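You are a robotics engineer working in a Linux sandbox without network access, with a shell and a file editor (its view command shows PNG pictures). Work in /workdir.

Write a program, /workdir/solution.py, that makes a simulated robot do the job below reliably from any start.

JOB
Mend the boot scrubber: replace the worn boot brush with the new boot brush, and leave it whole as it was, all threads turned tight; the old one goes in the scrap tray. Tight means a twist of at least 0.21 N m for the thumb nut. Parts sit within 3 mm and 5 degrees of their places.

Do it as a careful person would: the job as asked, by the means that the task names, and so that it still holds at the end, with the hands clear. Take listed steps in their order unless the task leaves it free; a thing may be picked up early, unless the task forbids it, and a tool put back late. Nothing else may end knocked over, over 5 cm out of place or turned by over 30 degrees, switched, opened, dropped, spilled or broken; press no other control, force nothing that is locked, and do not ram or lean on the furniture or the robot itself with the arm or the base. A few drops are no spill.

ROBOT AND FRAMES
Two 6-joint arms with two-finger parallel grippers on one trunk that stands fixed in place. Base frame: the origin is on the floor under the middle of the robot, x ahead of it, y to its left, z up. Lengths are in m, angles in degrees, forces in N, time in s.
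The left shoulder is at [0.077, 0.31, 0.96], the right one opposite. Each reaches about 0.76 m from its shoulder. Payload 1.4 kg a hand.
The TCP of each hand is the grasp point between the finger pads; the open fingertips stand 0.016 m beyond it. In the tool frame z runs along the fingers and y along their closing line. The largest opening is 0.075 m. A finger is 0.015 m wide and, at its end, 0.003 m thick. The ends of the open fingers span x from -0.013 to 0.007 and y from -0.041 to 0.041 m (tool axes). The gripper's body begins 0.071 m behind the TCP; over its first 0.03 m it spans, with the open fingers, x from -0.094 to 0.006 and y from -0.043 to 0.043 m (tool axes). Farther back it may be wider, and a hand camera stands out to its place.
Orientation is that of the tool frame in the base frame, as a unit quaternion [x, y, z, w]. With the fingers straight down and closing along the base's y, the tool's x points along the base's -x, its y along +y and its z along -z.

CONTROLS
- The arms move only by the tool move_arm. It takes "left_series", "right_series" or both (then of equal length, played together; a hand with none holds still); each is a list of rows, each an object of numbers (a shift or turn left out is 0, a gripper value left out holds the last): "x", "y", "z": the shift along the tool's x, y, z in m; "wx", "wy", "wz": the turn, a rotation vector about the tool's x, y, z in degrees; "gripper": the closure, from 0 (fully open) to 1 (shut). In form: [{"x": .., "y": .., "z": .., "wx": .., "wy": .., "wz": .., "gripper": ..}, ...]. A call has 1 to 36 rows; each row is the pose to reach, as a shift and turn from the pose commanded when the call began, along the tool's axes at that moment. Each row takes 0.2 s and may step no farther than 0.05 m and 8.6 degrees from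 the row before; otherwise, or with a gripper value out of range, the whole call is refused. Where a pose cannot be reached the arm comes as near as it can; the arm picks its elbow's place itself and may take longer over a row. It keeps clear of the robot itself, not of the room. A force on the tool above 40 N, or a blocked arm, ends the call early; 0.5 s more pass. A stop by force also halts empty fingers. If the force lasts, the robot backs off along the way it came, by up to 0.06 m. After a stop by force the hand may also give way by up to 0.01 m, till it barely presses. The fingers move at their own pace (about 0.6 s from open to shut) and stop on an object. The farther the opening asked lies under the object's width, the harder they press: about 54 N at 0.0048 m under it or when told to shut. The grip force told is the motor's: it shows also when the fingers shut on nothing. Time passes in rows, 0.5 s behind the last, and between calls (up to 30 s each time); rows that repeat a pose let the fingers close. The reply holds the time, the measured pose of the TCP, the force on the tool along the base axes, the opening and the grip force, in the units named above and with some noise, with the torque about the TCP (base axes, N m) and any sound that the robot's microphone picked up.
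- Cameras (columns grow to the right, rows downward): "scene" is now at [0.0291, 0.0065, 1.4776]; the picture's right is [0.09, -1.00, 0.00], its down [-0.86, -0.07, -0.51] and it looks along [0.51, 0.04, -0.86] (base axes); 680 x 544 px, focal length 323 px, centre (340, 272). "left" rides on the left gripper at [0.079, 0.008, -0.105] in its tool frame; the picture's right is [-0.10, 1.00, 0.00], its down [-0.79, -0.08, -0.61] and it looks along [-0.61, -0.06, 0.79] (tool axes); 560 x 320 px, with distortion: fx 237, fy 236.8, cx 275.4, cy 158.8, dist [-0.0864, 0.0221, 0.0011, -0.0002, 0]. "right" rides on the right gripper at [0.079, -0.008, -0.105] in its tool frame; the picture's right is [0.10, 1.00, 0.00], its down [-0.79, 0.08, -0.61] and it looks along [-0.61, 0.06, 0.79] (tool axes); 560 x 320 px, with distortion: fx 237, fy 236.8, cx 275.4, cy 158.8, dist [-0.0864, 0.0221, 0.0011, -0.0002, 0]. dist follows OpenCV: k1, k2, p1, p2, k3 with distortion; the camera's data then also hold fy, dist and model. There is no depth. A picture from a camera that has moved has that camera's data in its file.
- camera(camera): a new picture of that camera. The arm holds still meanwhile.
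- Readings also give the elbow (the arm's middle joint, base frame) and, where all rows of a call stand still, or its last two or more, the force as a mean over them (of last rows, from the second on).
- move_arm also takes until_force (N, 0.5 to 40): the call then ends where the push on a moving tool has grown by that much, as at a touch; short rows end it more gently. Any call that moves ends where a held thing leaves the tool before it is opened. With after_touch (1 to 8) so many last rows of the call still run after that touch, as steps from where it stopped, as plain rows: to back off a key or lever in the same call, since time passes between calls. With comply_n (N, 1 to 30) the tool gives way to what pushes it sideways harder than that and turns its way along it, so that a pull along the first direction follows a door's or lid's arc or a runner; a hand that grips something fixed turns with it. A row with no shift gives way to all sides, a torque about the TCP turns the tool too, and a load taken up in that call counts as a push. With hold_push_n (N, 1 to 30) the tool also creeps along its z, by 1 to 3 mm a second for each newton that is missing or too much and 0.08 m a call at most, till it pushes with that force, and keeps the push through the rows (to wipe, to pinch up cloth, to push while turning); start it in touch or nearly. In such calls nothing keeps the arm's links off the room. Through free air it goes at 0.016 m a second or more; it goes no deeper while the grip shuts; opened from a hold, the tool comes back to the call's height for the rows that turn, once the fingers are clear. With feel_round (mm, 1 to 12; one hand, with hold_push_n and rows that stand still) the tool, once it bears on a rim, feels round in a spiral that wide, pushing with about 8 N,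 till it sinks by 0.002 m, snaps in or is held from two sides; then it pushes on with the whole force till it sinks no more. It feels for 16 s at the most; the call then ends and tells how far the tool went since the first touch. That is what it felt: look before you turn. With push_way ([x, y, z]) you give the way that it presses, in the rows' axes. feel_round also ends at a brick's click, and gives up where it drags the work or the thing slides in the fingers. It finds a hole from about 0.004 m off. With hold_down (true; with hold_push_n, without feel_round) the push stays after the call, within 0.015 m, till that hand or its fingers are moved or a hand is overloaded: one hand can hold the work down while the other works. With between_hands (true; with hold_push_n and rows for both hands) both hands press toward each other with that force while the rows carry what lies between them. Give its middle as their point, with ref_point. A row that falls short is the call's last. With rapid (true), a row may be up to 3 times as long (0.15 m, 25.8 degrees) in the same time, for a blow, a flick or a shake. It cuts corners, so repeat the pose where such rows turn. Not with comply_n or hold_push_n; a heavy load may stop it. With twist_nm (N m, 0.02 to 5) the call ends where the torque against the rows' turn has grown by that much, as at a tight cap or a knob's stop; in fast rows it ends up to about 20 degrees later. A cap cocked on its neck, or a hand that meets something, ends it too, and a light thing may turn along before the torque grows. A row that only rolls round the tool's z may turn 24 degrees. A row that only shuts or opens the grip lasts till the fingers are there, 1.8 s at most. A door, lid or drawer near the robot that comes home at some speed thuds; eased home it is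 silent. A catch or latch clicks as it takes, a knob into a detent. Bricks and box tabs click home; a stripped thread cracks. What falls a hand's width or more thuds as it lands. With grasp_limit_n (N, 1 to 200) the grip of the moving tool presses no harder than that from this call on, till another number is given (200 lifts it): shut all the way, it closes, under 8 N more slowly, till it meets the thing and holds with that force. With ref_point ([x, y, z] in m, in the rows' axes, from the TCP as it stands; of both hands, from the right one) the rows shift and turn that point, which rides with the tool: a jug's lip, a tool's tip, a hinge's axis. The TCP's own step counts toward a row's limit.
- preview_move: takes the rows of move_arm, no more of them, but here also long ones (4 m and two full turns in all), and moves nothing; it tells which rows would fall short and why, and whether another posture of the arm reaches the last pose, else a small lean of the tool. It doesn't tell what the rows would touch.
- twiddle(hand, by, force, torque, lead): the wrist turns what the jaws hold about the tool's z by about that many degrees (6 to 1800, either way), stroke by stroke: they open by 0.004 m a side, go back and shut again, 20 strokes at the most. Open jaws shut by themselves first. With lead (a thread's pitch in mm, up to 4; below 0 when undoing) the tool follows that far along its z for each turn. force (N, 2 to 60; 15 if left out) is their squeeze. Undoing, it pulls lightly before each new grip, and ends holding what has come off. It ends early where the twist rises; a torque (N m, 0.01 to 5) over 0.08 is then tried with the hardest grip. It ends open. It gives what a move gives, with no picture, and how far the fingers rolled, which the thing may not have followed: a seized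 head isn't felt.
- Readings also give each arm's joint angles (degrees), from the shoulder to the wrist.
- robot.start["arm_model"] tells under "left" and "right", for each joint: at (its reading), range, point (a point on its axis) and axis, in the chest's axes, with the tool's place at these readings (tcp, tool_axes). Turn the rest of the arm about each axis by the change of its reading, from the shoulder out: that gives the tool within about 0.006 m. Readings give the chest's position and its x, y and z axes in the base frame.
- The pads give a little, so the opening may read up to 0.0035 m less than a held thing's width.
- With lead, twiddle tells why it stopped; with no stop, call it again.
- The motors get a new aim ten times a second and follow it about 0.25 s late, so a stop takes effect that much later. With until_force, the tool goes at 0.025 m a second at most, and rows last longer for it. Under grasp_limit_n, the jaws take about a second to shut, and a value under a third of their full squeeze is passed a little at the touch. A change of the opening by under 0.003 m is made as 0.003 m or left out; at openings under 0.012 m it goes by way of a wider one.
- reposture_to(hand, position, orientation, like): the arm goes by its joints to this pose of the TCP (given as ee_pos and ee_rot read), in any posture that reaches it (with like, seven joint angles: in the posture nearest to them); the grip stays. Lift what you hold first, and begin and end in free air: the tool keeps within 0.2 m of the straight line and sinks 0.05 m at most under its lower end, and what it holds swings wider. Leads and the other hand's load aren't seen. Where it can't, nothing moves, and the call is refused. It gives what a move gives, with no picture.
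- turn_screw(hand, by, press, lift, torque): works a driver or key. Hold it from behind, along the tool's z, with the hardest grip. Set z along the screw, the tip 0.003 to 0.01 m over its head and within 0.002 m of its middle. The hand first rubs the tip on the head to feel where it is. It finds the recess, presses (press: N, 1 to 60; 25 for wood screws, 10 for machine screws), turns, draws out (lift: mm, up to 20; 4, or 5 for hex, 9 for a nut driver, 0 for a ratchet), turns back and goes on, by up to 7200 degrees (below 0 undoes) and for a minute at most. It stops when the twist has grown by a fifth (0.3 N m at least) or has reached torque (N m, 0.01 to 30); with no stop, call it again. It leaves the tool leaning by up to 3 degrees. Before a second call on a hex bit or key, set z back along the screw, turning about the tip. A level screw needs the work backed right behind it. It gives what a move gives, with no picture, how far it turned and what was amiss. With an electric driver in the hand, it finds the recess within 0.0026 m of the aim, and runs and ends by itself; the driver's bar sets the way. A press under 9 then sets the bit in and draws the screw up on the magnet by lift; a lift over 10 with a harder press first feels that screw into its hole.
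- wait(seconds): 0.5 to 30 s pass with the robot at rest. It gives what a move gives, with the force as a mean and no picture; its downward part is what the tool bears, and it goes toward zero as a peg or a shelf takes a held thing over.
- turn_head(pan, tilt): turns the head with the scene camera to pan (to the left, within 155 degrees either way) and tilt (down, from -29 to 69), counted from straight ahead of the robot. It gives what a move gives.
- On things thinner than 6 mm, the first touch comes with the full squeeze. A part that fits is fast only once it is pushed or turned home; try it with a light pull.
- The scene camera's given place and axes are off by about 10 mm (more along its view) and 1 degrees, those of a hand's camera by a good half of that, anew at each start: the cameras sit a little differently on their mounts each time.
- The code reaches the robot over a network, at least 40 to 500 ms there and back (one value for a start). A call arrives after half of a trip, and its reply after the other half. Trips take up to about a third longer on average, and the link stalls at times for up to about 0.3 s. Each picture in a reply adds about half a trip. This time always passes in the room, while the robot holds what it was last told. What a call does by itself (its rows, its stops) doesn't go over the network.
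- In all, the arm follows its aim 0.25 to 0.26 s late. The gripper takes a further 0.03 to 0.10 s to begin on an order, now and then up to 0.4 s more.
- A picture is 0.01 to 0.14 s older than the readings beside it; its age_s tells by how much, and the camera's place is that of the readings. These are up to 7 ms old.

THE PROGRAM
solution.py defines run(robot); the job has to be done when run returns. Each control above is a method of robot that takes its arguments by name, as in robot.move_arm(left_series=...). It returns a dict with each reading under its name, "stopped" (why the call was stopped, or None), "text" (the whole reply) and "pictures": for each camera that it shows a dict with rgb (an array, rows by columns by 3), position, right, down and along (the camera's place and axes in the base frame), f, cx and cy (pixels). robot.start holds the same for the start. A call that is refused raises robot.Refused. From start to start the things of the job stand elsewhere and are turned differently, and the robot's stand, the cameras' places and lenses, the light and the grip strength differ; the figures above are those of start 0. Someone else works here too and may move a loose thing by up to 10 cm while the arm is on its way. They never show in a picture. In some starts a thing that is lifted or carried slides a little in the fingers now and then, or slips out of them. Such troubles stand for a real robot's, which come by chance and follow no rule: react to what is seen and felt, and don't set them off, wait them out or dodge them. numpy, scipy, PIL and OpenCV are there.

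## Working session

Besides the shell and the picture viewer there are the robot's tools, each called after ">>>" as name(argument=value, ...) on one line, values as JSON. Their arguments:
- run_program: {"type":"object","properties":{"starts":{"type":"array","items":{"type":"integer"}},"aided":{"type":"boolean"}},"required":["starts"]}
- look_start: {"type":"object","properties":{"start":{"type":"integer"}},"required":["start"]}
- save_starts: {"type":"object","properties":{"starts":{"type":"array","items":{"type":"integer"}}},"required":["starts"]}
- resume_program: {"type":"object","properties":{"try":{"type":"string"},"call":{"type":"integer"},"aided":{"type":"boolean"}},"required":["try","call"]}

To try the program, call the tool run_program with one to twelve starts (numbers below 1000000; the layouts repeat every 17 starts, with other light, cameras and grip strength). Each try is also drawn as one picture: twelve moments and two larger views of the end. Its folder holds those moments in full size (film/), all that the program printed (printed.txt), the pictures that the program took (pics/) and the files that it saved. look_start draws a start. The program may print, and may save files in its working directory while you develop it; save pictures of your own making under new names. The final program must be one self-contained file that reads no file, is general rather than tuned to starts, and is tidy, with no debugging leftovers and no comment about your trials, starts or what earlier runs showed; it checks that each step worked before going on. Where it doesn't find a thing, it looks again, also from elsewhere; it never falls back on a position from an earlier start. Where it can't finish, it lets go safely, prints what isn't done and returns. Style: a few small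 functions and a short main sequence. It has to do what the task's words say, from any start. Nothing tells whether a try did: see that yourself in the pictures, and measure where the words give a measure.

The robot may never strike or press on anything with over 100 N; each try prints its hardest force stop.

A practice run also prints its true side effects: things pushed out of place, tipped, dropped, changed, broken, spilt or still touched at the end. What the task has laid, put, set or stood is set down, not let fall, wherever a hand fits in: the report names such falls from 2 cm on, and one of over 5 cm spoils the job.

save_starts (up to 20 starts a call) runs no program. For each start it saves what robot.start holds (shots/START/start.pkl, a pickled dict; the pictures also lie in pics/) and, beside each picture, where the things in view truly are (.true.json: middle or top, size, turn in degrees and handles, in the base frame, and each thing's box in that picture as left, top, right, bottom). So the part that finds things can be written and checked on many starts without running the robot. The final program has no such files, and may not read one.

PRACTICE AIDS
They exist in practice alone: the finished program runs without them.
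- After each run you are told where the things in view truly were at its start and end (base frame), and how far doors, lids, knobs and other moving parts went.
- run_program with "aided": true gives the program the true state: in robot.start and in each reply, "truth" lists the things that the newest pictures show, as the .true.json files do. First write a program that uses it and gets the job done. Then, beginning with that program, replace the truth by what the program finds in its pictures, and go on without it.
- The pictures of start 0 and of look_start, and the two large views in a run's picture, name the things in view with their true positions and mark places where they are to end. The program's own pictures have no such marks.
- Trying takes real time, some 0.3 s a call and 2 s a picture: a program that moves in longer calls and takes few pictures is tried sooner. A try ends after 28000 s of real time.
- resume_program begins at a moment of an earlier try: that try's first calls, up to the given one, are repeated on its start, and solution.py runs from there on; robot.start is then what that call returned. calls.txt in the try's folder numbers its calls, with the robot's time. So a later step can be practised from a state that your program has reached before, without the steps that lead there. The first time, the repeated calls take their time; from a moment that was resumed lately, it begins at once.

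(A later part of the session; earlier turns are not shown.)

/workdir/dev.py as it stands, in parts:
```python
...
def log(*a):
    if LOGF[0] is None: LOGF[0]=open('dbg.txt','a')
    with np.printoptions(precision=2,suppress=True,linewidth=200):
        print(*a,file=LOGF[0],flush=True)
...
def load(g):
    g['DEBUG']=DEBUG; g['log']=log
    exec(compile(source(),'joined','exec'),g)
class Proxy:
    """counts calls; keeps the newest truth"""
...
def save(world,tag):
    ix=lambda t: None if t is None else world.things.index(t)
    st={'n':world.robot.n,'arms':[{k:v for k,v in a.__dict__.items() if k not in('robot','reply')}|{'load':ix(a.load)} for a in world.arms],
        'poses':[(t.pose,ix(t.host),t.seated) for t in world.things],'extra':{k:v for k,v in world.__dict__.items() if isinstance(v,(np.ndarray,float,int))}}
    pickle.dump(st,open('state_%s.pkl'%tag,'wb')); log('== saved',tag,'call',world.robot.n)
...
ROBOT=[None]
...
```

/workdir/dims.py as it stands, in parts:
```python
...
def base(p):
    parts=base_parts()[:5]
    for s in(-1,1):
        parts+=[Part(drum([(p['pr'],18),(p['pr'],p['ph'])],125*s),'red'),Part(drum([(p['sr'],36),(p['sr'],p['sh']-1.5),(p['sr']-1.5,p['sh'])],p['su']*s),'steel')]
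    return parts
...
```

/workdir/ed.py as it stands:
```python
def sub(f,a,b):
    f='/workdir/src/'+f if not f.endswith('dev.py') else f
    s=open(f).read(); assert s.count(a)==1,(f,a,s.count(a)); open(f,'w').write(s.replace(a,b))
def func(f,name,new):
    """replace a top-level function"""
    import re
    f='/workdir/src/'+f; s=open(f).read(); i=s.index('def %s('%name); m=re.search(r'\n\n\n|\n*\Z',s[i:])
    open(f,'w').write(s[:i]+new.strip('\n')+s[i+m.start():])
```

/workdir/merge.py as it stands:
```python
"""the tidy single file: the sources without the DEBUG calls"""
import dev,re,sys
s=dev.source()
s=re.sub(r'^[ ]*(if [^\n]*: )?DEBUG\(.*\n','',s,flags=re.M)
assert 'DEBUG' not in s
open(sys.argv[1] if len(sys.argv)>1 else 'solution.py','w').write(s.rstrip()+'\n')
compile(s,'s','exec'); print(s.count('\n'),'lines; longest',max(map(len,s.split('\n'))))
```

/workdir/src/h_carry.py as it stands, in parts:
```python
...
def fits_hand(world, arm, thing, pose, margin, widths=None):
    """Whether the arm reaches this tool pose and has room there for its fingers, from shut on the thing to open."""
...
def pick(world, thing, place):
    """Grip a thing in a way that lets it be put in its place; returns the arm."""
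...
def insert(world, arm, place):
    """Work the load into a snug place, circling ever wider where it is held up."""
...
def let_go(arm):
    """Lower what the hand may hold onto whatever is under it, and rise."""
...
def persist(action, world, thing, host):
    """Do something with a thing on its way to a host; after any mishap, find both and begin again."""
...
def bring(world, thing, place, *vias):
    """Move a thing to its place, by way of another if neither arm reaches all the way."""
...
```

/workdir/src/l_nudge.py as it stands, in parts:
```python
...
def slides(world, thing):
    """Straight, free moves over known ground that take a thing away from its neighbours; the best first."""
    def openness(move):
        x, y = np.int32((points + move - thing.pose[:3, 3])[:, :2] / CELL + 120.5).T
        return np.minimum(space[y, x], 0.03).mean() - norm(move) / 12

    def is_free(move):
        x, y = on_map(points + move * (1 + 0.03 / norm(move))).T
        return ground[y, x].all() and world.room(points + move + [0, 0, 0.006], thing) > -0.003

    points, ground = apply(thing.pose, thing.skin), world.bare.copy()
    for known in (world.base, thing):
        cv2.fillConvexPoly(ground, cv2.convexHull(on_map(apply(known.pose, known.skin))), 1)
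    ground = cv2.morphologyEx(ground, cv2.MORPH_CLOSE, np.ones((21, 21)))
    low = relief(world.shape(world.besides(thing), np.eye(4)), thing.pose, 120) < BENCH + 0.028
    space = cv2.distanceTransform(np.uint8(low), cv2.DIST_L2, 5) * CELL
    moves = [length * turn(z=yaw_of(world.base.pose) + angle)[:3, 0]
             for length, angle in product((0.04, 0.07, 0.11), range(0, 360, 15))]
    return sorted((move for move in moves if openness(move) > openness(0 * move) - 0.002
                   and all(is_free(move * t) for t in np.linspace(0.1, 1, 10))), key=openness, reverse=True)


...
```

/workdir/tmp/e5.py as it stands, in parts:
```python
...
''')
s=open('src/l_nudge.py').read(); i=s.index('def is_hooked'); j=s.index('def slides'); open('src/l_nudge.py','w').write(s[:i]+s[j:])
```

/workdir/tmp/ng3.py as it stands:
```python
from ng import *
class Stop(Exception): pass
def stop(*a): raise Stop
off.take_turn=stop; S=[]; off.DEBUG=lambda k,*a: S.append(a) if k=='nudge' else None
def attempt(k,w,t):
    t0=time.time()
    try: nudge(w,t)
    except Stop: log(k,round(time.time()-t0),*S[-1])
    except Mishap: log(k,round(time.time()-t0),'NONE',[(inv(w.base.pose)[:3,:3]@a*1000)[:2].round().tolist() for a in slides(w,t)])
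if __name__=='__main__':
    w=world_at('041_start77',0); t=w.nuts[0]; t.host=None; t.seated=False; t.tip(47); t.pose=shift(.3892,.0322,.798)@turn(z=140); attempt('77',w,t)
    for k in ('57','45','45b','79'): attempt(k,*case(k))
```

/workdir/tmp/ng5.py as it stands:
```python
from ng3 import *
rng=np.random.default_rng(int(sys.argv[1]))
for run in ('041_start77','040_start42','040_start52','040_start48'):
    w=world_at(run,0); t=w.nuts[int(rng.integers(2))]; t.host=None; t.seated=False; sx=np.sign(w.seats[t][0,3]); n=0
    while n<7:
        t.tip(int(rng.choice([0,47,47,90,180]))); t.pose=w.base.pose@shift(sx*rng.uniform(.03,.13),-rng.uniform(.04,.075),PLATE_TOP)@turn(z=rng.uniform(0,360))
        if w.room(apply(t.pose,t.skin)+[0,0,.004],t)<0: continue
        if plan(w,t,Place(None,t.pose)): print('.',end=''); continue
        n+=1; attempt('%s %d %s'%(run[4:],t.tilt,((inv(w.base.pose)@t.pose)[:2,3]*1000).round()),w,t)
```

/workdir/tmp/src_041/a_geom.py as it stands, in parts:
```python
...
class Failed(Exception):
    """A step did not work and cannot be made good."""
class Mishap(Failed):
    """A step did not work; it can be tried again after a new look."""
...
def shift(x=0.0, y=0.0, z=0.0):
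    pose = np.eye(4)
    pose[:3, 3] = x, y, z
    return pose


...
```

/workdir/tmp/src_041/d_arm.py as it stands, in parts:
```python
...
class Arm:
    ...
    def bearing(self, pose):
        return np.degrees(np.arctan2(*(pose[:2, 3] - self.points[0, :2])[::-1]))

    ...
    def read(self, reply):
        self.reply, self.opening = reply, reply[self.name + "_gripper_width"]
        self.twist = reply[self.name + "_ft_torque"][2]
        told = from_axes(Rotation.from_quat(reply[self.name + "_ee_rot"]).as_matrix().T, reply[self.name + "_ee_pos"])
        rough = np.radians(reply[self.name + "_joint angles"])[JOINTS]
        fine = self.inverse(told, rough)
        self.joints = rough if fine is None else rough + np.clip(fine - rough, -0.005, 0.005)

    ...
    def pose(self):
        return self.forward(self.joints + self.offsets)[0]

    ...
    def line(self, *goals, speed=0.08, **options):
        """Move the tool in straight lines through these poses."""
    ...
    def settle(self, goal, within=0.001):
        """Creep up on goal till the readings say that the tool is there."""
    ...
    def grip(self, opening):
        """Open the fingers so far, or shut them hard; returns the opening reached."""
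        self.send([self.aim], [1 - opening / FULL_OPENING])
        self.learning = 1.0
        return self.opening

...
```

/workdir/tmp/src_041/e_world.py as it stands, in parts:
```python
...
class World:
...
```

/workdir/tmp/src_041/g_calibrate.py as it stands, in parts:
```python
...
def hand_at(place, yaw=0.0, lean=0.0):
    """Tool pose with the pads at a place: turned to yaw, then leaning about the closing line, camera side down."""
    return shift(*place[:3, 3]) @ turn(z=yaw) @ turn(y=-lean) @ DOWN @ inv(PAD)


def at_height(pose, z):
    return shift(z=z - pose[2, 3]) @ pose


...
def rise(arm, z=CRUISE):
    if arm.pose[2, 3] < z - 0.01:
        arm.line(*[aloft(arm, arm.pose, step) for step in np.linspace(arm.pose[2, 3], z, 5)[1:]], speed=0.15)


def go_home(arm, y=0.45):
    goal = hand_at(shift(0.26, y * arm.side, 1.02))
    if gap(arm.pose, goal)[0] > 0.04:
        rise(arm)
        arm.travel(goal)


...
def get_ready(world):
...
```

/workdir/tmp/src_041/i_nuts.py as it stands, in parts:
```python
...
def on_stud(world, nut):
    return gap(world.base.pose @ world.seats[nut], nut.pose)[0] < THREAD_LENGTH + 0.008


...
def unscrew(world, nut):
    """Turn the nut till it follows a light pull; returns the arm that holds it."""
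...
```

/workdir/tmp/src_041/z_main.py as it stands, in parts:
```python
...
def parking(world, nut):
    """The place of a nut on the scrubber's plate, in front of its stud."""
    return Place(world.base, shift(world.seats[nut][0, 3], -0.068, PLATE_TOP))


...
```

```bash
cd /workdir && cat > tmp/e6.py <<'EOF'
import sys; sys.path.insert(0,'.')
from ed import *
sub('l_nudge.py','''0.03).mean() - norm(move) / 12''','''0.03).mean()''')
sub('l_nudge.py','''    return sorted((move for move in moves if openness(move) > openness(0 * move) - 0.002
                   and all(is_free(move * t) for t in np.linspace(0.1, 1, 10))), key=openness, reverse=True)
''','''    moves = [move for move in moves if openness(move) > openness(0 * move) + 0.001
             and all(is_free(move * t) for t in np.linspace(0.1, 1, 10))]
    return sorted(moves, key=lambda move: norm(move) / 12 - openness(move))
''')
EOF
python tmp/e6.py; python tmp/ng3.py; sed -i 's/while n<7:/for _ in range(22):/' tmp/ng5.py; (timeout 400 python -u tmp/ng5.py 1 > tmp/o1.txt 2>&1 &) ; timeout 400 python -u tmp/ng5.py 2 > tmp/o2.txt 2>&1; sleep 20; cat tmp/o1.txt tmp/o2.txt | cut -c1-190
```

```text
77 14 left nut right -4 [-76.96 -45.12  18.05] [-67.61 -18.12   0.01] roll 52 slant 0 [ -1.08 -45.65  19.5 ]
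57 0 NONE []
45 2 new brush left 1 [-151.46   54.71   49.14] [-28.28  28.28   0.15] roll 84 slant 0 [-57.27 -91.4   -5.39]
45b 9 new brush left 1 [-162.48   29.84   33.91] [-20.    34.64   0.  ] roll 65 slant 0 [-65.54 -45.03  19.5 ]
79 0 NONE []
start77 0 [-84. -50.] 13 left nut right -4 [-84.12 -49.69  18.3 ] [-38.64 -10.35   0.  ] roll 52 slant 0 [  2.79 -45.41  19.5 ]
.....................start52 47 [ 74. -47.] 4 right nut left -4 [ 74.28 -47.32  18.3 ] [ 67.61 -18.12  -0.  ] roll -59 slant 25 [13.7  40.44 17.69]
.start52 47 [ 93. -53.] 2 right nut left -4 [ 93.03 -52.69  18.3 ] [ 38.64 -10.35  -0.  ] roll -57 slant 0 [14.67 43.13 19.5 ]
start52 47 [ 75. -53.] 3 right nut left -4 [ 74.68 -53.01  18.3 ] [ 38.64 -10.35  -0.  ] roll -59 slant 0 [18.45 41.75 19.5 ]
...start52 90 [ 87. -46.] 3 right nut left -4 [ 87.06 -45.55  18.3 ] [ 67.61 -18.12  -0.  ] roll -58 slant 0 [10.81 44.43 19.5 ]
......start77 47 [103. -47.] 14 NONE [[10.0, -39.0], [20.0, -35.0], [28.0, -28.0], [35.0, -20.0], [0.0, -40.0], [61.0, -35.0], [-10.0, -39.0]]
...start77 90 [ 82. -61.] 7 NONE [[35.0, -20.0], [39.0, -10.0], [28.0, -28.0], [40.0, 0.0]]
........start42 180 [ 74. -51.] 16 right nut left -4 [ 74.05 -50.58  18.3 ] [ 38.64 -10.35  -0.01] roll -76 slant 0 [19.42 41.37 19.5 ]
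....start42 180 [ 85. -50.] 16 right nut left -4 [ 84.87 -50.12  18.3 ] [ 38.64 -10.35  -0.01] roll -75 slant 0 [15.54 42.76 19.5 ]
.......start52 180 [ 77. -52.] 3 right nut left -4 [ 76.83 -52.43  18.3 ] [ 38.64 -10.35  -0.  ] roll -59 slant 0 [18.36 41.78 19.5 ]
start52 47 [ 77. -46.] 4 right nut right -4 [ 77.37 -46.36  18.3 ] [ 67.61 -18.12  -0.  ] roll 13 slant 25 [ 9.15 26.9  17.69]
...start52 180 [ 90. -55.] 2 right nut left -4 [ 89.89 -55.26  18.3 ] [ 38.64 -10.35  -0.  ] roll -57 slant 0 [18.37 41.76 19.5 ]
.start48 90 [-72. -49.] 7 left nut left -4 [-71.91 -49.36  18.3 ] [-38.64 -10.35  -0.01] roll -8 slant 25 [ 16.65 -23.27  17.69]
..start48 180 [-74. -48.] 8 left nut right -4 [-73.91 -47.76  18.3 ] [-67.61 -18.12  -0.01] roll 67 slant 0 [ 20.95 -40.32  19.5 ]
..
```

```bash
cd /workdir && cat > tmp/drop_nut.py <<'EOF'
import sys,pickle,traceback; sys.path.insert(0,'/workdir')
import dev; dev.load(globals())
def run(robot):
    pickle.dump(robot.start,open('start.pkl','wb')); w=World(dev.Proxy(robot)); dev.ROBOT[0]=w.robot
    rng=np.random.default_rng(int(robot.start['left_ee_pos'][1]*1e5))
    get_ready(w); nut=w.nuts[int(rng.integers(2))]; park=parking(w,nut); bring(w,nut,park); dev.save(w,'0'); sx=np.sign(w.seats[nut][0,3])
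    for k in range(5):
        log('===== %d cycle'%k,w.robot.n)
        try:
            def act(world,thing):
                if first:
                    first.pop(); arm=pick(w,nut,park); rise(arm,BENCH+0.11)
                    for _ in range(200):
                        spot=w.base.pose@shift(sx*rng.uniform(.075,.11),-rng.uniform(.035,.058),rng.uniform(.062,.08))
                        H=hand_at(spot,arm.bearing(spot)+rng.uniform(-70,70),rng.uniform(0,40))
                        if fits_hand(w,arm,nut,H,2) and fits_hand(w,arm,nut,at_height(H,BENCH+.11),2): break
                    else: raise Failed('no spot')
                    arm.line(at_height(H,BENCH+.11),H); arm.settle(H,.002); nut.pose=arm.pose@inv(arm.grasp)
                    arm.grip(nut.opening); arm.load=None; raise Mishap('dropped for the test')
                if on_stud(w,nut): return put(w,unscrew(w,nut),park)
                put(w,pick(w,nut,park),park)
            first=[1]; persist(act,w,nut,w.base); log('CYCLE OK',nut.mishaps)
        except Exception as e: log('FAILED',repr(e),traceback.format_exc()[-600:]); print('FAILED',e); break
    pickle.dump(dev.MOVES,open('moves.pkl','wb'))
    for a in w.arms: let_go(a); go_home(a)
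EOF
rm -rf tmp/src_042 && cp -r src tmp/src_042 && cp tmp/drop_nut.py solution.py && python merge.py tmp/m.py && python unused.py tmp/m.py
```

```text
1763 lines; longest 123
```

>>> run_program(starts=[1,2,4,7,9,10,12,14], aided=true)

```text
start 1: the program ran to its end; ended at 1291 s after 837 calls; force stops 3, the hardest at 47 N; side effects: none; picture: runs/042_start1/film.png
truly, at the start (base frame, m): scrubber base middle [0.304, 0.086, 0.819], turned -95.0 degrees; new boot brush middle [0.388, 0.396, 0.802], turned 9.0 degrees; scraper frame middle [0.304, 0.086, 0.828], turned -95.0 degrees; thumb nut middle [0.314, 0.211, 0.828], turned -95.0 degrees; thumb nut middle [0.293, -0.039, 0.828], turned -95.0 degrees; worn boot brush middle [0.304, 0.086, 0.818], turned -95.0 degrees; scrap top [0.353, -0.177, 0.784], turned -87.0 degrees; sole brush middle [0.5, -0.33, 0.797], turned -70.0 degrees; scrap tray middle [0.353, -0.177, 0.795], turned -87.0 degrees; steel water bowl middle [0.68, -0.355, 0.813], turned -90.0 degrees; scrubber leaflet middle [0.599, 0.058, 0.913], turned -90.0 degrees; olive duster middle [0.556, 0.484, 0.793], its own corners [[0.618, 0.546, 0.781], [0.499, 0.525, 0.782], [0.499, 0.455, 0.782], [0.62, 0.449, 0.782]], 36% lying open; left small cupboard door middle [0.724, 0.209, 1.002], turned to 0.0 degrees (shut 0.0, open 112.0); right small cupboard door middle [0.724, -0.069, 1.002], turned to 0.0 degrees (shut 0.0, open 112.0)
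truly, at the end (base frame, m): scrubber base middle [0.303, 0.086, 0.819], turned -95.0 degrees; new boot brush middle [0.388, 0.396, 0.802], turned 9.0 degrees; scraper frame middle [0.304, 0.086, 0.828], turned -95.0 degrees; thumb nut middle [0.314, 0.21, 0.828], turned -95.0 degrees; thumb nut middle [0.24, 0.018, 0.814], turned 175.0 degrees; worn boot brush middle [0.303, 0.086, 0.818], turned -95.0 degrees; scrap top [0.353, -0.177, 0.784], turned -87.0 degrees; sole brush middle [0.5, -0.33, 0.797], turned -70.0 degrees; scrap tray middle [0.353, -0.177, 0.795], turned -87.0 degrees; olive duster middle [0.556, 0.484, 0.793], its own corners [[0.618, 0.546, 0.781], [0.499, 0.525, 0.782], [0.499, 0.455, 0.782], [0.62, 0.449, 0.782]], 36% lying open; middle bench drawer middle [0.356, 0.37, 0.662], slid to 0.0 (shut 0.0, open 0.33); school shoe middle [0.571, 0.625, 0.815], turned 4.0 degrees
truly, parts that move: left small cupboard door turns from 0 (shut) to 112 (open) degrees: 0 at the start, 0 to 0 on the way, 0 at the end; right small cupboard door turns from 0 (shut) to 112 (open) degrees: 0 at the start, 0 to 0 on the way, 0 at the end; right bench drawer slides from 0 (shut) to 330 (open) mm: 0 at the start, 0 to 0 on the way, 0 at the end; middle bench drawer slides from 0 (shut) to 330 (open) mm: 0 at the start, 0 to 0 on the way, 0 at the end
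Trying again: the right nut is held awkwardly.
Trying again: the right nut is not in the fingers.
Trying again: the right nut is not in the fingers.
Trying again: the right nut met something.
Trying again: dropped for the test.
Trying again: dropped for the test.
Trying again: the right hand met something.
Trying again: the right nut is not in the fingers.
Trying again: the right hand met something.
Trying again: the right nut is not in the fingers.
Trying again: the right nut is not in the fingers.
Trying again: the right hand met something.
Trying again: the right nut met something.
Trying again: the right nut met something.
Trying again: dropped for the test.
FAILED the right nut is nowhere to be seen

start 2: the program ran to its end; ended at 991 s after 669 calls; force stops 0; side effects: none; picture: runs/042_start2/film.png
truly, at the start (base frame, m): scrubber base middle [0.399, 0.114, 0.819], turned -91.0 degrees; new boot brush middle [0.426, 0.403, 0.802], turned 35.0 degrees; scraper frame middle [0.399, 0.114, 0.828], turned -91.0 degrees; thumb nut middle [0.402, 0.239, 0.828], turned -91.0 degrees; thumb nut middle [0.396, -0.011, 0.828], turned -91.0 degrees; worn boot brush middle [0.399, 0.114, 0.818], turned -91.0 degrees; scrap top [0.37, -0.197, 0.784], turned -84.0 degrees; scrap tray middle [0.37, -0.197, 0.795], turned -84.0 degrees; sole brush middle [0.55, -0.33, 0.797], turned -70.0 degrees; right bench drawer middle [0.406, -0.137, 0.662], slid to 0.0 (shut 0.0, open 0.33); steel water bowl middle [0.73, -0.355, 0.813], turned -90.0 degrees; scrubber leaflet middle [0.645, 0.079, 0.913], turned -88.0 degrees; middle bench drawer middle [0.406, 0.37, 0.662], slid to 0.0 (shut 0.0, open 0.33); olive duster middle [0.606, 0.484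, 0.793], its own corners [[0.668, 0.546, 0.781], [0.549, 0.525, 0.782], [0.549, 0.455, 0.782], [0.67, 0.449, 0.782]], 36% lying open
truly, at the end (base frame, m): scrubber base middle [0.399, 0.114, 0.819], turned -91.0 degrees; new boot brush middle [0.425, 0.405, 0.802], turned 33.0 degrees; scraper frame middle [0.4, 0.114, 0.828], turned -92.0 degrees; thumb nut middle [0.334, 0.24, 0.807], turned 53.0 degrees; thumb nut middle [0.396, -0.01, 0.828], turned -91.0 degrees; worn boot brush middle [0.399, 0.115, 0.818], turned -91.0 degrees; scrap top [0.37, -0.197, 0.784], turned -84.0 degrees; scrap tray middle [0.37, -0.197, 0.795], turned -84.0 degrees; sole brush middle [0.55, -0.33, 0.797], turned -70.0 degrees; middle bench drawer middle [0.406, 0.37, 0.662], slid to 0.0 (shut 0.0, open 0.33); olive duster middle [0.606, 0.484, 0.793], its own corners [[0.668, 0.546, 0.781], [0.549, 0.525, 0.782], [0.549, 0.455, 0.782], [0.67, 0.449, 0.782]], 36% lying open
truly, parts that move: right bench drawer slides from 0 (shut) to 330 (open) mm: 0 at the start, 0 to 0 on the way, 0 at the end; middle bench drawer slides from 0 (shut) to 330 (open) mm: 0 at the start, 0 to 0 on the way, 0 at the end; left small cupboard door turns from 0 (shut) to 112 (open) degrees: 0 at the start, 0 to 0 on the way, 0 at the end; right small cupboard door turns from 0 (shut) to 112 (open) degrees: 0 at the start, 0 to 0 on the way, 0 at the end; left bench drawer slides from 0 (shut) to 330 (open) mm: 0 at the start, 0 to 0 on the way, 0 at the end
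Trying again: dropped for the test.
Trying again: dropped for the test.
Trying again: dropped for the test.
Trying again: dropped for the test.
Trying again: dropped for the test.

start 4: the program ran to its end; ended at 1213 s after 615 calls; force stops 0; side effects: none; picture: runs/042_start4/film.png
truly, at the start (base frame, m): scrubber base middle [0.506, 0.064, 0.819], turned -100.0 degrees; new boot brush middle [0.563, 0.328, 0.802], turned -22.0 degrees; scraper frame middle [0.506, 0.064, 0.828], turned -100.0 degrees; thumb nut middle [0.527, 0.187, 0.828], turned -100.0 degrees; thumb nut middle [0.486, -0.06, 0.828], turned -100.0 degrees; worn boot brush middle [0.506, 0.064, 0.818], turned -100.0 degrees; scrap top [0.474, -0.292, 0.784], turned -92.0 degrees; scrap tray middle [0.474, -0.292, 0.795], turned -92.0 degrees; right bench drawer middle [0.506, -0.187, 0.662], slid to 0.0 (shut 0.0, open 0.33); middle bench drawer middle [0.506, 0.32, 0.662], slid to 0.0 (shut 0.0, open 0.33)
truly, at the end (base frame, m): scrubber base middle [0.506, 0.064, 0.819], turned -99.0 degrees; new boot brush middle [0.563, 0.328, 0.802], turned -22.0 degrees; scraper frame middle [0.507, 0.063, 0.828], turned -99.0 degrees; thumb nut middle [0.527, 0.187, 0.828], turned -99.0 degrees; thumb nut middle [0.421, -0.048, 0.807], turned 96.0 degrees; worn boot brush middle [0.507, 0.063, 0.818], turned -99.0 degrees; scrap top [0.474, -0.292, 0.784], turned -92.0 degrees; scrap tray middle [0.474, -0.292, 0.795], turned -92.0 degrees
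truly, parts that move: right bench drawer slides from 0 (shut) to 330 (open) mm: 0 at the start, 0 to 0 on the way, 0 at the end; middle bench drawer slides from 0 (shut) to 330 (open) mm: 0 at the start, 0 to 0 on the way, 0 at the end; left small cupboard door turns from 0 (shut) to 112 (open) degrees: 0 at the start, 0 to 0 on the way, 0 at the end; right small cupboard door turns from 0 (shut) to 112 (open) degrees: 0 at the start, 0 to 0 on the way, 0 at the end; left bench drawer slides from 0 (shut) to 330 (open) mm: 0 at the start, 0 to 0 on the way, 0 at the end
Trying again: dropped for the test.
Trying again: the right nut is not where it was.
Trying again: dropped for the test.
Trying again: dropped for the test.
Trying again: the right nut is not in the fingers.
Trying again: dropped for the test.
Trying again: dropped for the test.
Trying again: the left hand met something.
Trying again: the left hand met something.
Trying again: the left hand met something.

start 7: the program ran to its end; ended at 925 s after 388 calls; force stops 0; side effects: none; picture: runs/042_start7/film.png
truly, at the start (base frame, m): scrubber base middle [0.452, 0.057, 0.819], turned -84.0 degrees; new boot brush middle [0.506, 0.345, 0.802], turned 76.0 degrees; scraper frame middle [0.452, 0.057, 0.828], turned -84.0 degrees; thumb nut middle [0.438, 0.181, 0.828], turned -84.0 degrees; thumb nut middle [0.465, -0.068, 0.828], turned -84.0 degrees; worn boot brush middle [0.452, 0.057, 0.818], turned -84.0 degrees; scrap top [0.415, -0.213, 0.784], turned -88.0 degrees; scrap tray middle [0.415, -0.213, 0.795], turned -88.0 degrees; middle bench drawer middle [0.456, 0.37, 0.662], slid to 0.0 (shut 0.0, open 0.33); right bench drawer middle [0.456, -0.137,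 0.662], slid to 0.0 (shut 0.0, open 0.33); scrubber leaflet middle [0.685, -0.027, 0.913], turned -90.0 degrees
truly, at the end (base frame, m): scrubber base middle [0.452, 0.057, 0.819], turned -84.0 degrees; new boot brush middle [0.506, 0.345, 0.802], turned 76.0 degrees; scraper frame middle [0.453, 0.057, 0.828], turned -84.0 degrees; thumb nut middle [0.439, 0.181, 0.828], turned -84.0 degrees; thumb nut middle [0.418, -0.041, 0.811], turned -86.0 degrees; worn boot brush middle [0.452, 0.057, 0.818], turned -84.0 degrees; scrap top [0.415, -0.213, 0.784], turned -88.0 degrees; scrap tray middle [0.415, -0.213, 0.795], turned -88.0 degrees; middle bench drawer middle [0.456, 0.37, 0.662], slid to 0.0 (shut 0.0, open 0.33); sole brush middle [0.6, -0.33, 0.797], turned -70.0 degrees
truly, parts that move: middle bench drawer slides from 0 (shut) to 330 (open) mm: 0 at the start, 0 to 0 on the way, 0 at the end; right bench drawer slides from 0 (shut) to 330 (open) mm: 0 at the start, 0 to 0 on the way, 0 at the end; left small cupboard door turns from 0 (shut) to 112 (open) degrees: 0 at the start, 0 to 0 on the way, 0 at the end; right small cupboard door turns from 0 (shut) to 112 (open) degrees: 0 at the start, 0 to 0 on the way, 0 at the end
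Trying again: dropped for the test.
Trying again: dropped for the test.
Trying again: the right nut lies where no hand can get at it.
Trying again: the left hand met something.
Trying again: the left hand met something.
Trying again: the left hand met something.
Trying again: the right nut lies where no hand can get at it.
Trying again: the left hand met something.
Trying again: the left hand met something.
Trying again: the left hand met something.
Trying again: the right nut lies where no hand can get at it.
FAILED the right nut is not in its place

start 9: the program ran to its end; ended at 746 s after 501 calls; force stops 0; side effects: none; picture: runs/042_start9/film.png
truly, at the start (base frame, m): scrubber base middle [0.423, -0.039, 0.819], turned -99.0 degrees; new boot brush middle [0.487, 0.305, 0.802], turned 71.0 degrees; scraper frame middle [0.423, -0.039, 0.828], turned -99.0 degrees; thumb nut middle [0.443, 0.084, 0.828], turned -99.0 degrees; thumb nut middle [0.403, -0.163, 0.828], turned -99.0 degrees; worn boot brush middle [0.423, -0.039, 0.818], turned -99.0 degrees; scrap top [0.44, -0.295, 0.784], turned -90.0 degrees; scrap tray middle [0.44, -0.295, 0.795], turned -90.0 degrees; right bench drawer middle [0.456, -0.237, 0.662], slid to 0.0 (shut 0.0, open 0.33); scrubber leaflet middle [0.678, -0.03, 0.913], turned -91.0 degrees; middle bench drawer middle [0.456, 0.27, 0.662], slid to 0.0 (shut 0.0, open 0.33); olive duster middle [0.656, 0.384, 0.793], its own corners [[0.718, 0.446, 0.781], [0.599, 0.425, 0.782], [0.599, 0.354, 0.782], [0.72, 0.348, 0.782]], 36% lying open
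truly, at the end (base frame, m): scrubber base middle [0.423, -0.039, 0.819], turned -99.0 degrees; new boot brush middle [0.487, 0.305, 0.802], turned 71.0 degrees; scraper frame middle [0.423, -0.039, 0.828], turned -99.0 degrees; thumb nut middle [0.443, 0.084, 0.828], turned -99.0 degrees; thumb nut middle [0.362, -0.12, 0.811], turned 33.0 degrees; worn boot brush middle [0.423, -0.039, 0.818], turned -99.0 degrees; scrap top [0.44, -0.295, 0.784], turned -90.0 degrees; scrap tray middle [0.44, -0.295, 0.795], turned -90.0 degrees; sole brush middle [0.6, -0.43, 0.797], turned -70.0 degrees
truly, parts that move: right bench drawer slides from 0 (shut) to 330 (open) mm: 0 at the start, 0 to 0 on the way, 0 at the end; middle bench drawer slides from 0 (shut) to 330 (open) mm: 0 at the start, 0 to 0 on the way, 0 at the end; left bench drawer slides from 0 (shut) to 330 (open) mm: 0 at the start, 0 to 0 on the way, 0 at the end; left small cupboard door turns from 0 (shut) to 112 (open) degrees: 0 at the start, 0 to 0 on the way, 0 at the end; right small cupboard door turns from 0 (shut) to 112 (open) degrees: 0 at the start, 0 to 0 on the way, 0 at the end
Trying again: the right nut is not in the fingers.
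Trying again: the right nut has moved.
Trying again: dropped for the test.
Trying again: the right nut is not where it was.
Trying again: dropped for the test.
Trying again: the right nut is not in the fingers.
Trying again: dropped for the test.
FAILED the right nut is nowhere to be seen

start 10: the program ran to its end; ended at 736 s after 468 calls; force stops 0; side effects: none; picture: runs/042_start10/film.png
truly, at the start (base frame, m): scrubber base middle [0.368, 0.094, 0.819], turned -93.0 degrees; new boot brush middle [0.36, 0.354, 0.802], turned 12.0 degrees; scraper frame middle [0.368, 0.094, 0.828], turned -93.0 degrees; thumb nut middle [0.375, 0.218, 0.828], turned -93.0 degrees; thumb nut middle [0.361, -0.031, 0.828], turned -93.0 degrees; worn boot brush middle [0.368, 0.094, 0.818], turned -93.0 degrees; scrap top [0.365, -0.188, 0.784], turned -93.0 degrees; scrap tray middle [0.365, -0.188, 0.795], turned -93.0 degrees; middle bench drawer middle [0.406, 0.32, 0.662], slid to 0.0 (shut 0.0, open 0.33); scrubber leaflet middle [0.634, 0.021, 0.913], turned -92.0 degrees; right bench drawer middle [0.406, -0.187, 0.662], slid to 0.0 (shut 0.0, open 0.33); olive duster middle [0.606, 0.434, 0.793], its own corners [[0.668, 0.496, 0.781], [0.55, 0.475, 0.782], [0.549, 0.404, 0.782], [0.67, 0.398, 0.782]], 36% lying open
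truly, at the end (base frame, m): scrubber base middle [0.368, 0.094, 0.819], turned -93.0 degrees; new boot brush middle [0.36, 0.354, 0.802], turned 12.0 degrees; scraper frame middle [0.369, 0.094, 0.828], turned -93.0 degrees; thumb nut middle [0.375, 0.218, 0.828], turned -93.0 degrees; thumb nut middle [0.293, 0.015, 0.807], turned -120.0 degrees; worn boot brush middle [0.368, 0.094, 0.818], turned -93.0 degrees; scrap top [0.365, -0.188, 0.784], turned -93.0 degrees; scrap tray middle [0.365, -0.188, 0.795], turned -93.0 degrees; sole brush middle [0.55, -0.38, 0.797], turned -70.0 degrees; middle bench drawer middle [0.406, 0.32, 0.662], slid to 0.0 (shut 0.0, open 0.33); olive duster middle [0.606, 0.434, 0.793], its own corners [[0.668, 0.496, 0.781], [0.55, 0.475, 0.782], [0.549, 0.404, 0.782], [0.67, 0.398, 0.782]], 36% lying open; school shoe middle [0.621, 0.575, 0.815], turned 4.0 degrees
truly, parts that move: middle bench drawer slides from 0 (shut) to 330 (open) mm: 0 at the start, 0 to 0 on the way, 0 at the end; right bench drawer slides from 0 (shut) to 330 (open) mm: 0 at the start, 0 to 0 on the way, 0 at the end; left small cupboard door turns from 0 (shut) to 112 (open) degrees: 0 at the start, 0 to 0 on the way, 0 at the end; right small cupboard door turns from 0 (shut) to 112 (open) degrees: 0 at the start, 0 to 0 on the way, 0 at the end; left bench drawer slides from 0 (shut) to 330 (open) mm: 0 at the start, 0 to 0 on the way, 0 at the end
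Trying again: dropped for the test.
Trying again: dropped for the test.
Trying again: dropped for the test.
Trying again: dropped for the test.
FAILED the right nut is nowhere to be seen

start 12: the program ran to its end; ended at 344 s after 179 calls; force stops 0; side effects: none; picture: runs/042_start12/film.png
truly, at the start (base frame, m): scrubber base middle [0.438, 0.026, 0.819], turned -99.0 degrees; new boot brush middle [0.456, 0.346, 0.802], turned 14.0 degrees; scraper frame middle [0.438, 0.026, 0.828], turned -99.0 degrees; thumb nut middle [0.458, 0.149, 0.828], turned -99.0 degrees; thumb nut middle [0.417, -0.097, 0.828], turned -99.0 degrees; worn boot brush middle [0.438, 0.026, 0.818], turned -99.0 degrees; scrap top [0.425, -0.279, 0.784], turned -92.0 degrees; scrap tray middle [0.425, -0.279, 0.795], turned -92.0 degrees; right bench drawer middle [0.456, -0.187, 0.662], slid to 0.0 (shut 0.0, open 0.33); middle bench drawer middle [0.456, 0.32, 0.662], slid to 0.0 (shut 0.0, open 0.33); scrubber leaflet middle [0.692, -0.004, 0.913], turned -91.0 degrees
truly, at the end (base frame, m): scrubber base middle [0.438, 0.026, 0.819], turned -99.0 degrees; new boot brush middle [0.456, 0.346, 0.802], turned 14.0 degrees; scraper frame middle [0.438, 0.026, 0.828], turned -99.0 degrees; thumb nut middle [0.458, 0.149, 0.828], turned -99.0 degrees; thumb nut middle [0.369, -0.047, 0.807], turned -76.0 degrees; worn boot brush middle [0.438, 0.026, 0.818], turned -99.0 degrees; scrap top [0.425, -0.279, 0.784], turned -92.0 degrees; scrap tray middle [0.425, -0.279, 0.795], turned -92.0 degrees; sole brush middle [0.6, -0.38, 0.797], turned -70.0 degrees; middle bench drawer middle [0.456, 0.32, 0.662], slid to 0.0 (shut 0.0, open 0.33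); olive duster middle [0.656, 0.434, 0.793], its own corners [[0.718, 0.496, 0.781], [0.599, 0.475, 0.782], [0.599, 0.405, 0.782], [0.72, 0.399, 0.782]], 36% lying open
truly, parts that move: right bench drawer slides from 0 (shut) to 330 (open) mm: 0 at the start, 0 to 0 on the way, 0 at the end; middle bench drawer slides from 0 (shut) to 330 (open) mm: 0 at the start, 0 to 0 on the way, 0 at the end; left small cupboard door turns from 0 (shut) to 112 (open) degrees: 0 at the start, 0 to 0 on the way, 0 at the end; right small cupboard door turns from 0 (shut) to 112 (open) degrees: 0 at the start, 0 to 0 on the way, 0 at the end
Trying again: dropped for the test.
Trying again: the right nut lies where no hand can get at it.
FAILED row 1 steps farther than a row can; nothing moved

start 14: the program ran to its end; ended at 813 s after 545 calls; force stops 0; side effects: none; picture: runs/042_start14/film.png
truly, at the start (base frame, m): scrubber base middle [0.333, -0.05, 0.819], turned -77.0 degrees; new boot brush middle [0.357, 0.219, 0.802], turned -3.0 degrees; scraper frame middle [0.333, -0.05, 0.828], turned -77.0 degrees; thumb nut middle [0.306, 0.072, 0.828], turned -77.0 degrees; thumb nut middle [0.361, -0.172, 0.828], turned -77.0 degrees; worn boot brush middle [0.333, -0.05, 0.818], turned -77.0 degrees; scrap top [0.363, -0.329, 0.784], turned -92.0 degrees; scrap tray middle [0.363, -0.329, 0.795], turned -92.0 degrees; scrubber leaflet middle [0.598, -0.085, 0.913], turned -89.0 degrees; right bench drawer middle [0.356, -0.287, 0.662], slid to 0.0 (shut 0.0, open 0.33); sole brush middle [0.5, -0.48, 0.797], turned -70.0 degrees; right small cupboard door middle [0.724, -0.219, 1.002], turned to 0.0 degrees (shut 0.0, open 112.0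); olive duster middle [0.556, 0.334, 0.793], its own corners [[0.618, 0.396, 0.781], [0.499, 0.375, 0.782], [0.499, 0.304, 0.782], [0.62, 0.298, 0.782]], 36% lying open
truly, at the end (base frame, m): scrubber base middle [0.333, -0.05, 0.819], turned -77.0 degrees; new boot brush middle [0.357, 0.219, 0.802], turned -3.0 degrees; scraper frame middle [0.333, -0.05, 0.828], turned -77.0 degrees; thumb nut middle [0.278, 0.354, 0.795], turned 141.0 degrees; thumb nut middle [0.361, -0.172, 0.828], turned -77.0 degrees; worn boot brush middle [0.333, -0.05, 0.818], turned -77.0 degrees; scrap top [0.363, -0.329, 0.784], turned -92.0 degrees; scrap tray middle [0.363, -0.329, 0.795], turned -92.0 degrees; sole brush middle [0.5, -0.48, 0.797], turned -70.0 degrees; school shoe middle [0.571, 0.475, 0.815], turned 4.0 degrees; olive duster middle [0.556, 0.334, 0.793], its own corners [[0.618, 0.396, 0.781], [0.499, 0.375, 0.782], [0.499, 0.304, 0.782], [0.62, 0.298, 0.782]], 36% lying open; school shoe middle [0.569, 0.585, 0.815], turned 4.0 degrees
truly, parts that move: right bench drawer slides from 0 (shut) to 330 (open) mm: 0 at the start, 0 to 0 on the way, 0 at the end; right small cupboard door turns from 0 (shut) to 112 (open) degrees: 0 at the start, 0 to 0 on the way, 0 at the end; left small cupboard door turns from 0 (shut) to 112 (open) degrees: 0 at the start, 0 to 0 on the way, 0 at the end; middle bench drawer slides from 0 (shut) to 330 (open) mm: 0 at the start, 0 to 0 on the way, 0 at the end
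Trying again: dropped for the test.
Trying again: the left hand met something.
Trying again: dropped for the test.
Trying again: the left hand met something.
Trying again: the left hand met something.
Trying again: the left hand met something.
Trying again: the left hand met something.
Trying again: the left hand met something.
Trying again: the left hand met something.
Trying again: the left hand met something.
Trying again: the left hand met something.
Trying again: the left hand met something.
FAILED the left nut is not in its place
```

```bash
cd /workdir; cat > story3.py <<'EOF'
import sys,re
for run in sys.argv[1:]:
    L=open(f'runs/{run}/dbg.txt').read().split('\n'); out='#### '+run
    for i,l in enumerate(L):
        if l.startswith('====='): out+='\n'+l[6:7]+': '
        elif l.startswith('lies'):
            f=eval(l[5:l.index(']')+1])[0]; out+=f'<{f[0]} {f[1]}°> '
        elif l.startswith('spots') and len(l)<8: out+='(none) '
        elif l.startswith('swing'): out+='S ' if '(' in l else 'F ' if 'True' in l else ''
        elif l.startswith('nudge'): out+='N('+re.sub(r'\s+',' ',re.sub(r'\.\d+','',l[15:l.index('roll')]))+') '
        elif l.startswith('via'): out+='VIA '
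        elif l.startswith('MISHAP'): out+='DROP ' if 'test' in l else '!'+re.sub('the (left nut|right nut) ','',l[7:])+'! '
        elif l.startswith(('CYCLE','FAILED')): out+=l[:60]
    print(out)
EOF
python story3.py 042_start{1,2,4,7,9,10,12,14}; grep -B14 -A8 "^FAILED" runs/042_start12/dbg.txt | cut -c1-200
```

```text
#### 042_start1!is held awkwardly! <0.99 0°> !is not in the fingers! <0.67 47°> F <0.93 47°> F <0.95 47°> F !is not in the fingers! <0.76 47°> S !met something! <0.99 0°> 
0: DROP <0.99 0°> CYCLE OK 1
1: DROP <0.83 180°> F !the right hand met something! <0.91 180°> F !is not in the fingers! <0.83 180°> F !the right hand met something! <0.49 47°> <0.88 180°> F !is not in the fingers! <0.92 180°> F !is not in the fingers! <0.84 180°> F !the right hand met something! <0.88 180°> F <1.0 180°> S !met something! <1.0 180°> F <1.0 180°> S !met something! <0.99 180°> S <0.99 0°> CYCLE OK 9
2: DROP <0.38 47°> (none) <0.38 90°> (none) (none) FAILED Failed('the right nut is nowhere to be seen') Traceba
#### 042_start2
0: DROP <0.83 47°> F <0.75 47°> S <0.99 0°> CYCLE OK 1
1: DROP <0.82 47°> N(left 1 [-107 -43 17] [-70. 0. -0] ) <0.92 180°> F <0.97 180°> S <0.94 0°> CYCLE OK 1
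2: DROP <0.95 0°> N(left 1 [-91 -45 17] [-70. 0. -0] ) <0.93 0°> CYCLE OK 1
3: DROP <0.97 0°> N(right -4 [-87 -48 17] [-38 -10 -0] ) <0.96 0°> CYCLE OK 1
4: DROP <0.81 47°> N(left -4 [-104 -43 17] [-67 -18 -0] ) <1.0 180°> F <0.97 180°> S <0.96 0°> CYCLE OK 1
#### 042_start4
0: DROP <0.86 0°> !is not where it was! <0.9 0°> CYCLE OK 2
1: DROP <1.0 180°> F <0.91 180°> S <0.88 0°> CYCLE OK 1
2: DROP <0.72 47°> F !is not in the fingers! <0.9 0°> CYCLE OK 2
3: DROP <0.95 0°> CYCLE OK 1
4: DROP <0.65 47°> F !the left hand met something! <0.59 47°> F !the left hand met something! <0.71 0°> !the left hand met something! <0.76 0°> CYCLE OK 4
#### 042_start7
0: DROP <0.82 0°> CYCLE OK 1
1: DROP <0.75 47°> !lies where no hand can get at it! <0.73 47°> F !the left hand met something! <0.72 47°> F !the left hand met something! <0.72 47°> F !the left hand met something! <0.75 47°> !lies where no hand can get at it! <0.75 47°> F !the left hand met something! <0.75 47°> F !the left hand met something! <0.74 47°> F !the left hand met something! <0.74 47°> !lies where no hand can get at it! FAILED Failed('the right nut is not in its place') Traceback
#### 042_start9!is not in the fingers! <0.86 180°> F <0.99 180°> S <0.97 0°> 
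0: !has moved! <0.8 0°> CYCLE OK 1
1: DROP <0.78 0°> CYCLE OK 1
2: !is not where it was! <0.76 0°> CYCLE OK 1
3: DROP <0.63 0°> !is not in the fingers! <0.79 0°> CYCLE OK 2
4: DROP <0.48 47°> (none) (none) (none) (none) FAILED Failed('the right nut is nowhere to be seen') Traceba
#### 042_start10
0: DROP <0.8 47°> N( right -4 [ 86 -46 17] [ 67 -18 -0] ) <1.0 0°> CYCLE OK 1
1: DROP <0.54 0°> N( left -4 [ 79 -52 18] [ 38 -10 -0] ) <0.77 0°> CYCLE OK 1
2: DROP <1.0 180°> F <0.94 180°> S <0.89 0°> CYCLE OK 1
3: DROP <0.4 47°> (none) <0.43 47°> (none) (none) FAILED Failed('the right nut is nowhere to be seen') Traceba
#### 042_start12
0: DROP <0.93 0°> !lies where no hand can get at it! <0.93 0°> FAILED Refused('row 1 steps farther than a row can; nothing 
#### 042_start14
0: DROP <1.0 180°> F <1.0 180°> S <1.0 0°> !the left hand met something! <1.0 0°> CYCLE OK 2
1: DROP <0.72 47°> N(left 1 [-100 -42 18] [-70. 0. -0] ) <0.93 47°> F <0.87 90°> F !the left hand met something! <0.84 90°> F !the left hand met something! <0.87 90°> F !the left hand met something! <0.85 90°> F !the left hand met something! <0.87 90°> F !the left hand met something! <0.87 90°> F !the left hand met something! <0.9 90°> F !the left hand met something! <0.89 90°> F !the left hand met something! <0.88 90°> F !the left hand met something! FAILED Failed('the left nut is not in its place') Traceback 
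look right nut 0.34 [ 0.16  0.57  0.   -0.01 -0.05  7.16] fit (249, 29)
lies [(0.93, 0, 0), (0.5, 47, -122), (0.5, 47, -149), (0.44, 180, 1), (0.44, 47, -89)] [356.99 -42.26 798.33]
    truth [('thumb nut', 458, 149, 828, -99.0, 0), ('thumb nut', 369, -47, 807, -76.0, 0)]
plan right nut left -20 0 -70.98441568082004 -70.98441568082002
plan right nut left -20 0 -70.98441568082004 -84.5139563524046
  t324.5 r n 14 [ 255.17 -449.58 1026.72] F [-0.5  1.2 -2.1] Tz -0.06 w 48.6 g 0.0 {'rapid': True}
  t325.5 l n 1 [ 256.15  451.78 1029.36] F [1.8 0.6 0.3] Tz 0.0 w 49.0 g 0.0 
  t330.3 l n 21 [360.19 -40.46 908.88] F [-4.4  9.4 -1.8] Tz 0.02 w 49.0 g 0.0 {'rapid': True}
look right nut 0.81 [-0.07 -0.19  0.36 -0.02 -0.52  0.01] fit (250, 43)
  t331.9 l n 4 [356.99 -40.04 870.44] F [-0.4 -0.5  5.1] Tz 0.08 w 49.0 g 0.1 
look right nut 0.88 [ 2.68  0.56  0.72 -0.05 -0.18  0.01] fit (251, 52)
  t333.9 l n 6 [357.1  -40.03 867.5 ] F [-5.1  3.5 13.3] Tz 0.15 w 49.0 g 0.4 
  t335.7 l n 6 [357.03 -40.17 865.92] F [-6.1  1.1 20.8] Tz 0.15 w 49.0 g 0.2 
settle 2 32.9
FAILED Refused('row 1 steps farther than a row can; nothing moved') ", line 21, in act
    put(w,pick(w,nut,park),park)
          ~~~~^^^^^^^^^^^^
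  File "joined", line 1027, in pick
  File "joined", line 1012, in seize
  File "joined", line 562, in settle
  File "joined", line 570, in relax
  File "joined", line 502, in send
  File "/workdir/dev.py", line 56, in g
```

```bash
cd /workdir && grep -m1 -B9 "held awkwardly" runs/042_start1/dbg.txt | cut -c1-220; echo; grep -B2 "stopped in\|stopped at\|stopped" runs/042_start1/dbg.txt | grep -i -B2 "force" | cut -c1-250 | head -20; echo; awk '/===== 1/{f=1} f' runs/042_start14/dbg.txt | grep -m2 -B12 "hand met" | cut -c1-200
```

```text
  t179.3 r n 1 [300.12 -40.73 847.28] F [ 0.8  0.8 -1.3] Tz -0.04 w 48.7 g 0.0 
  t182.5 r n 13 [297.93 -35.97 844.51] F [ 4.5  4.4 -0.3] Tz 0.03 w 48.7 g 0.1 {'rapid': True}
  t183.5 r n 1 [297.74 -36.77 844.32] F [ 2.4  1.6 -0.7] Tz 0.05 w 31.6 g 53.3 
  t186.6 r n 12 [300.72 -39.76 847.85] F [ 4.   3.4 -1.2] Tz -0.06 w 31.6 g 53.4 {'rapid': True}
  t187.4 r n 1 [300.32 -41.16 852.76] F [ 0.2 -0.4 -2.4] Tz 0.0 w 31.6 g 53.0 
pull 8.43345816915242
  t188.4 r n 2 [298.   -44.52 859.89] F [-0.1  0.2 -2.6] Tz -0.01 w 31.6 g 52.8 
trail right nut 5.6
look right nut 0.95 [ 1.38  0.02 -0.54 -0.01  0.11 -0.  ] fit (76, 42)
MISHAP the right nut is held awkwardly

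look right nut 1.0 [-2.09 -0.19 -0.06 -0.16 -0.14  0.04] fit (753, 35)
  t657.9 r n 6 [216.54   7.75 858.23] F [ -5.2 -17.4  25.7] Tz -0.33 w 48.7 g 0.1 
  t659.5 r n 6 [215.01   6.72 863.63] F [-1.3 -3.2  5.3] Tz -0.03 w 49.3 g 0.1  stops so far: 1, the hardest at 47 N stopped in row 5 (right hand): the force on the tool passed its limit at 47 N (the readings are from after the stop); the commanded p
--
look right nut 1.0 [-1.3  -0.56 -0.14 -0.21 -0.12 -0.02] fit (1235, 35)
  t889.5 r n 6 [215.86   7.19 861.85] F [ -0.4 -13.2  28.1] Tz -0.35 w 48.0 g 0.1  stops so far: 1, the hardest at 47 N
  t891.0 r n 6 [215.39   7.27 867.12] F [-0.9 -2.2  2.1] Tz -0.03 w 48.7 g 0.0  stops so far: 2, the hardest at 47 N stopped in row 5 (right hand): the force on the tool passed its limit at 44 N (the readings are from after the stop); the commanded p
--
  t932.0 r n 9 [214.74  10.93 904.49] F [1.6 2.1 2.1] Tz 0.02 w 48.7 g 0.0 {'rapid': True} stops so far: 2, the hardest at 47 N
look right nut 0.97 [ 0.51 -0.02 -0.11 -0.23  0.04  0.13] fit (1316, 32)
  t933.7 r n 4 [216.12   6.32 865.96] F [ 0.9  1.  -0.1] Tz 0.0 w 48.7 g 0.1  stops so far: 3, the hardest at 47 N stopped in row 4 (right hand): the force on the tool passed its limit at 40 N (the readings are from after the stop); the commanded pos

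swing 90 None True
plan left nut left 5 0 57.3323111204007 13.044648855660114
plan left nut left 5 0 57.3323111204007 13.044648855660114
  t547.9 l n 1 [200.86 354.4  906.51] F [1.2 1.7 0.8] Tz -0.04 w 49.4 g 0.0 
  t548.8 l n 5 [201.15 353.83 906.63] F [-0.6  2.   0.4] Tz -0.06 w 49.4 g 0.2 {'rapid': True} left hand out of reach, approached as far as the arm can: row 1 (row 1: the arm would meet the robot's bo
look left nut 0.8 [-1.16 -1.07 -0.13 -0.07 -0.28  0.78] fit (659, 35)
  t550.0 l n 12 [201.15 353.64 906.53] F [0.4 1.  0.8] Tz -0.05 w 49.4 g 0.1  left hand out of reach, approached as far as the arm can: row 1 (row 1: the arm would meet the robot's body; short by 0.01
look left nut 0.74 [-0.05 -0.1  -0.13 -0.02 -0.08  0.08] fit (660, 35)
  t551.3 l n 14 [201.15 353.64 906.53] F [ 0.7  1.2 -0.5] Tz -0.07 w 49.4 g 0.1  left hand out of reach, approached as far as the arm can: row 1 (row 1: the arm would meet the robot's body; short by 0
  t552.2 l n 14 [201.15 353.64 906.53] F [-0.4  0.6  0.6] Tz -0.06 w 49.4 g 0.1  left hand out of reach, approached as far as the arm can: row 1 (row 1: the arm would meet the robot's body; short by 0
settle 2 113.7
  t553.1 l n 1 [201.15 353.64 906.53] F [0.5 0.8 0.9] Tz -0.04 w 49.4 g 0.0 
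MISHAP the left hand met something
--
swing 90 None True
plan left nut left 15 0 56.685255427458145 13.099839245662537
plan left nut left 15 0 56.685255427458145 13.099839245662537
  t579.5 l n 1 [202.82 352.67 905.78] F [1.3 0.6 1.1] Tz -0.07 w 49.4 g 0.0 
  t580.4 l n 5 [202.82 352.67 905.78] F [1.  2.2 0.2] Tz -0.03 w 49.4 g 0.0 {'rapid': True} left hand out of reach, approached as far as the arm can: row 1 (row 1: the arm would meet the robot's body;
look left nut 0.74 [-1.31 -1.09 -0.14 -0.16 -0.52  1.08] fit (741, 35)
  t581.7 l n 12 [202.82 352.67 905.78] F [1.3 1.7 0.2] Tz 0.01 w 49.4 g 0.0  left hand out of reach, approached as far as the arm can: row 1 (row 1: the arm would meet the robot's body; short by 0.01 
look left nut 0.75 [-0.06 -0.05 -0.09 -0.02 -0.05  0.06] fit (742, 36)
  t583.0 l n 14 [202.82 352.57 905.78] F [1.7 0.9 0.8] Tz -0.03 w 49.4 g 0.0  left hand out of reach, approached as far as the arm can: row 1 (row 1: the arm would meet the robot's body; short by 0.01
  t584.0 l n 14 [202.72 352.57 905.78] F [0.9 1.8 0.1] Tz 0.01 w 49.4 g 0.1  left hand out of reach, approached as far as the arm can: row 1 (row 1: the arm would meet the robot's body; short by 0.012
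settle 2 112.7
  t584.8 l n 1 [202.72 352.57 905.68] F [1.3 1.1 1.4] Tz -0.02 w 49.4 g 0.0 
MISHAP the left hand met something
```

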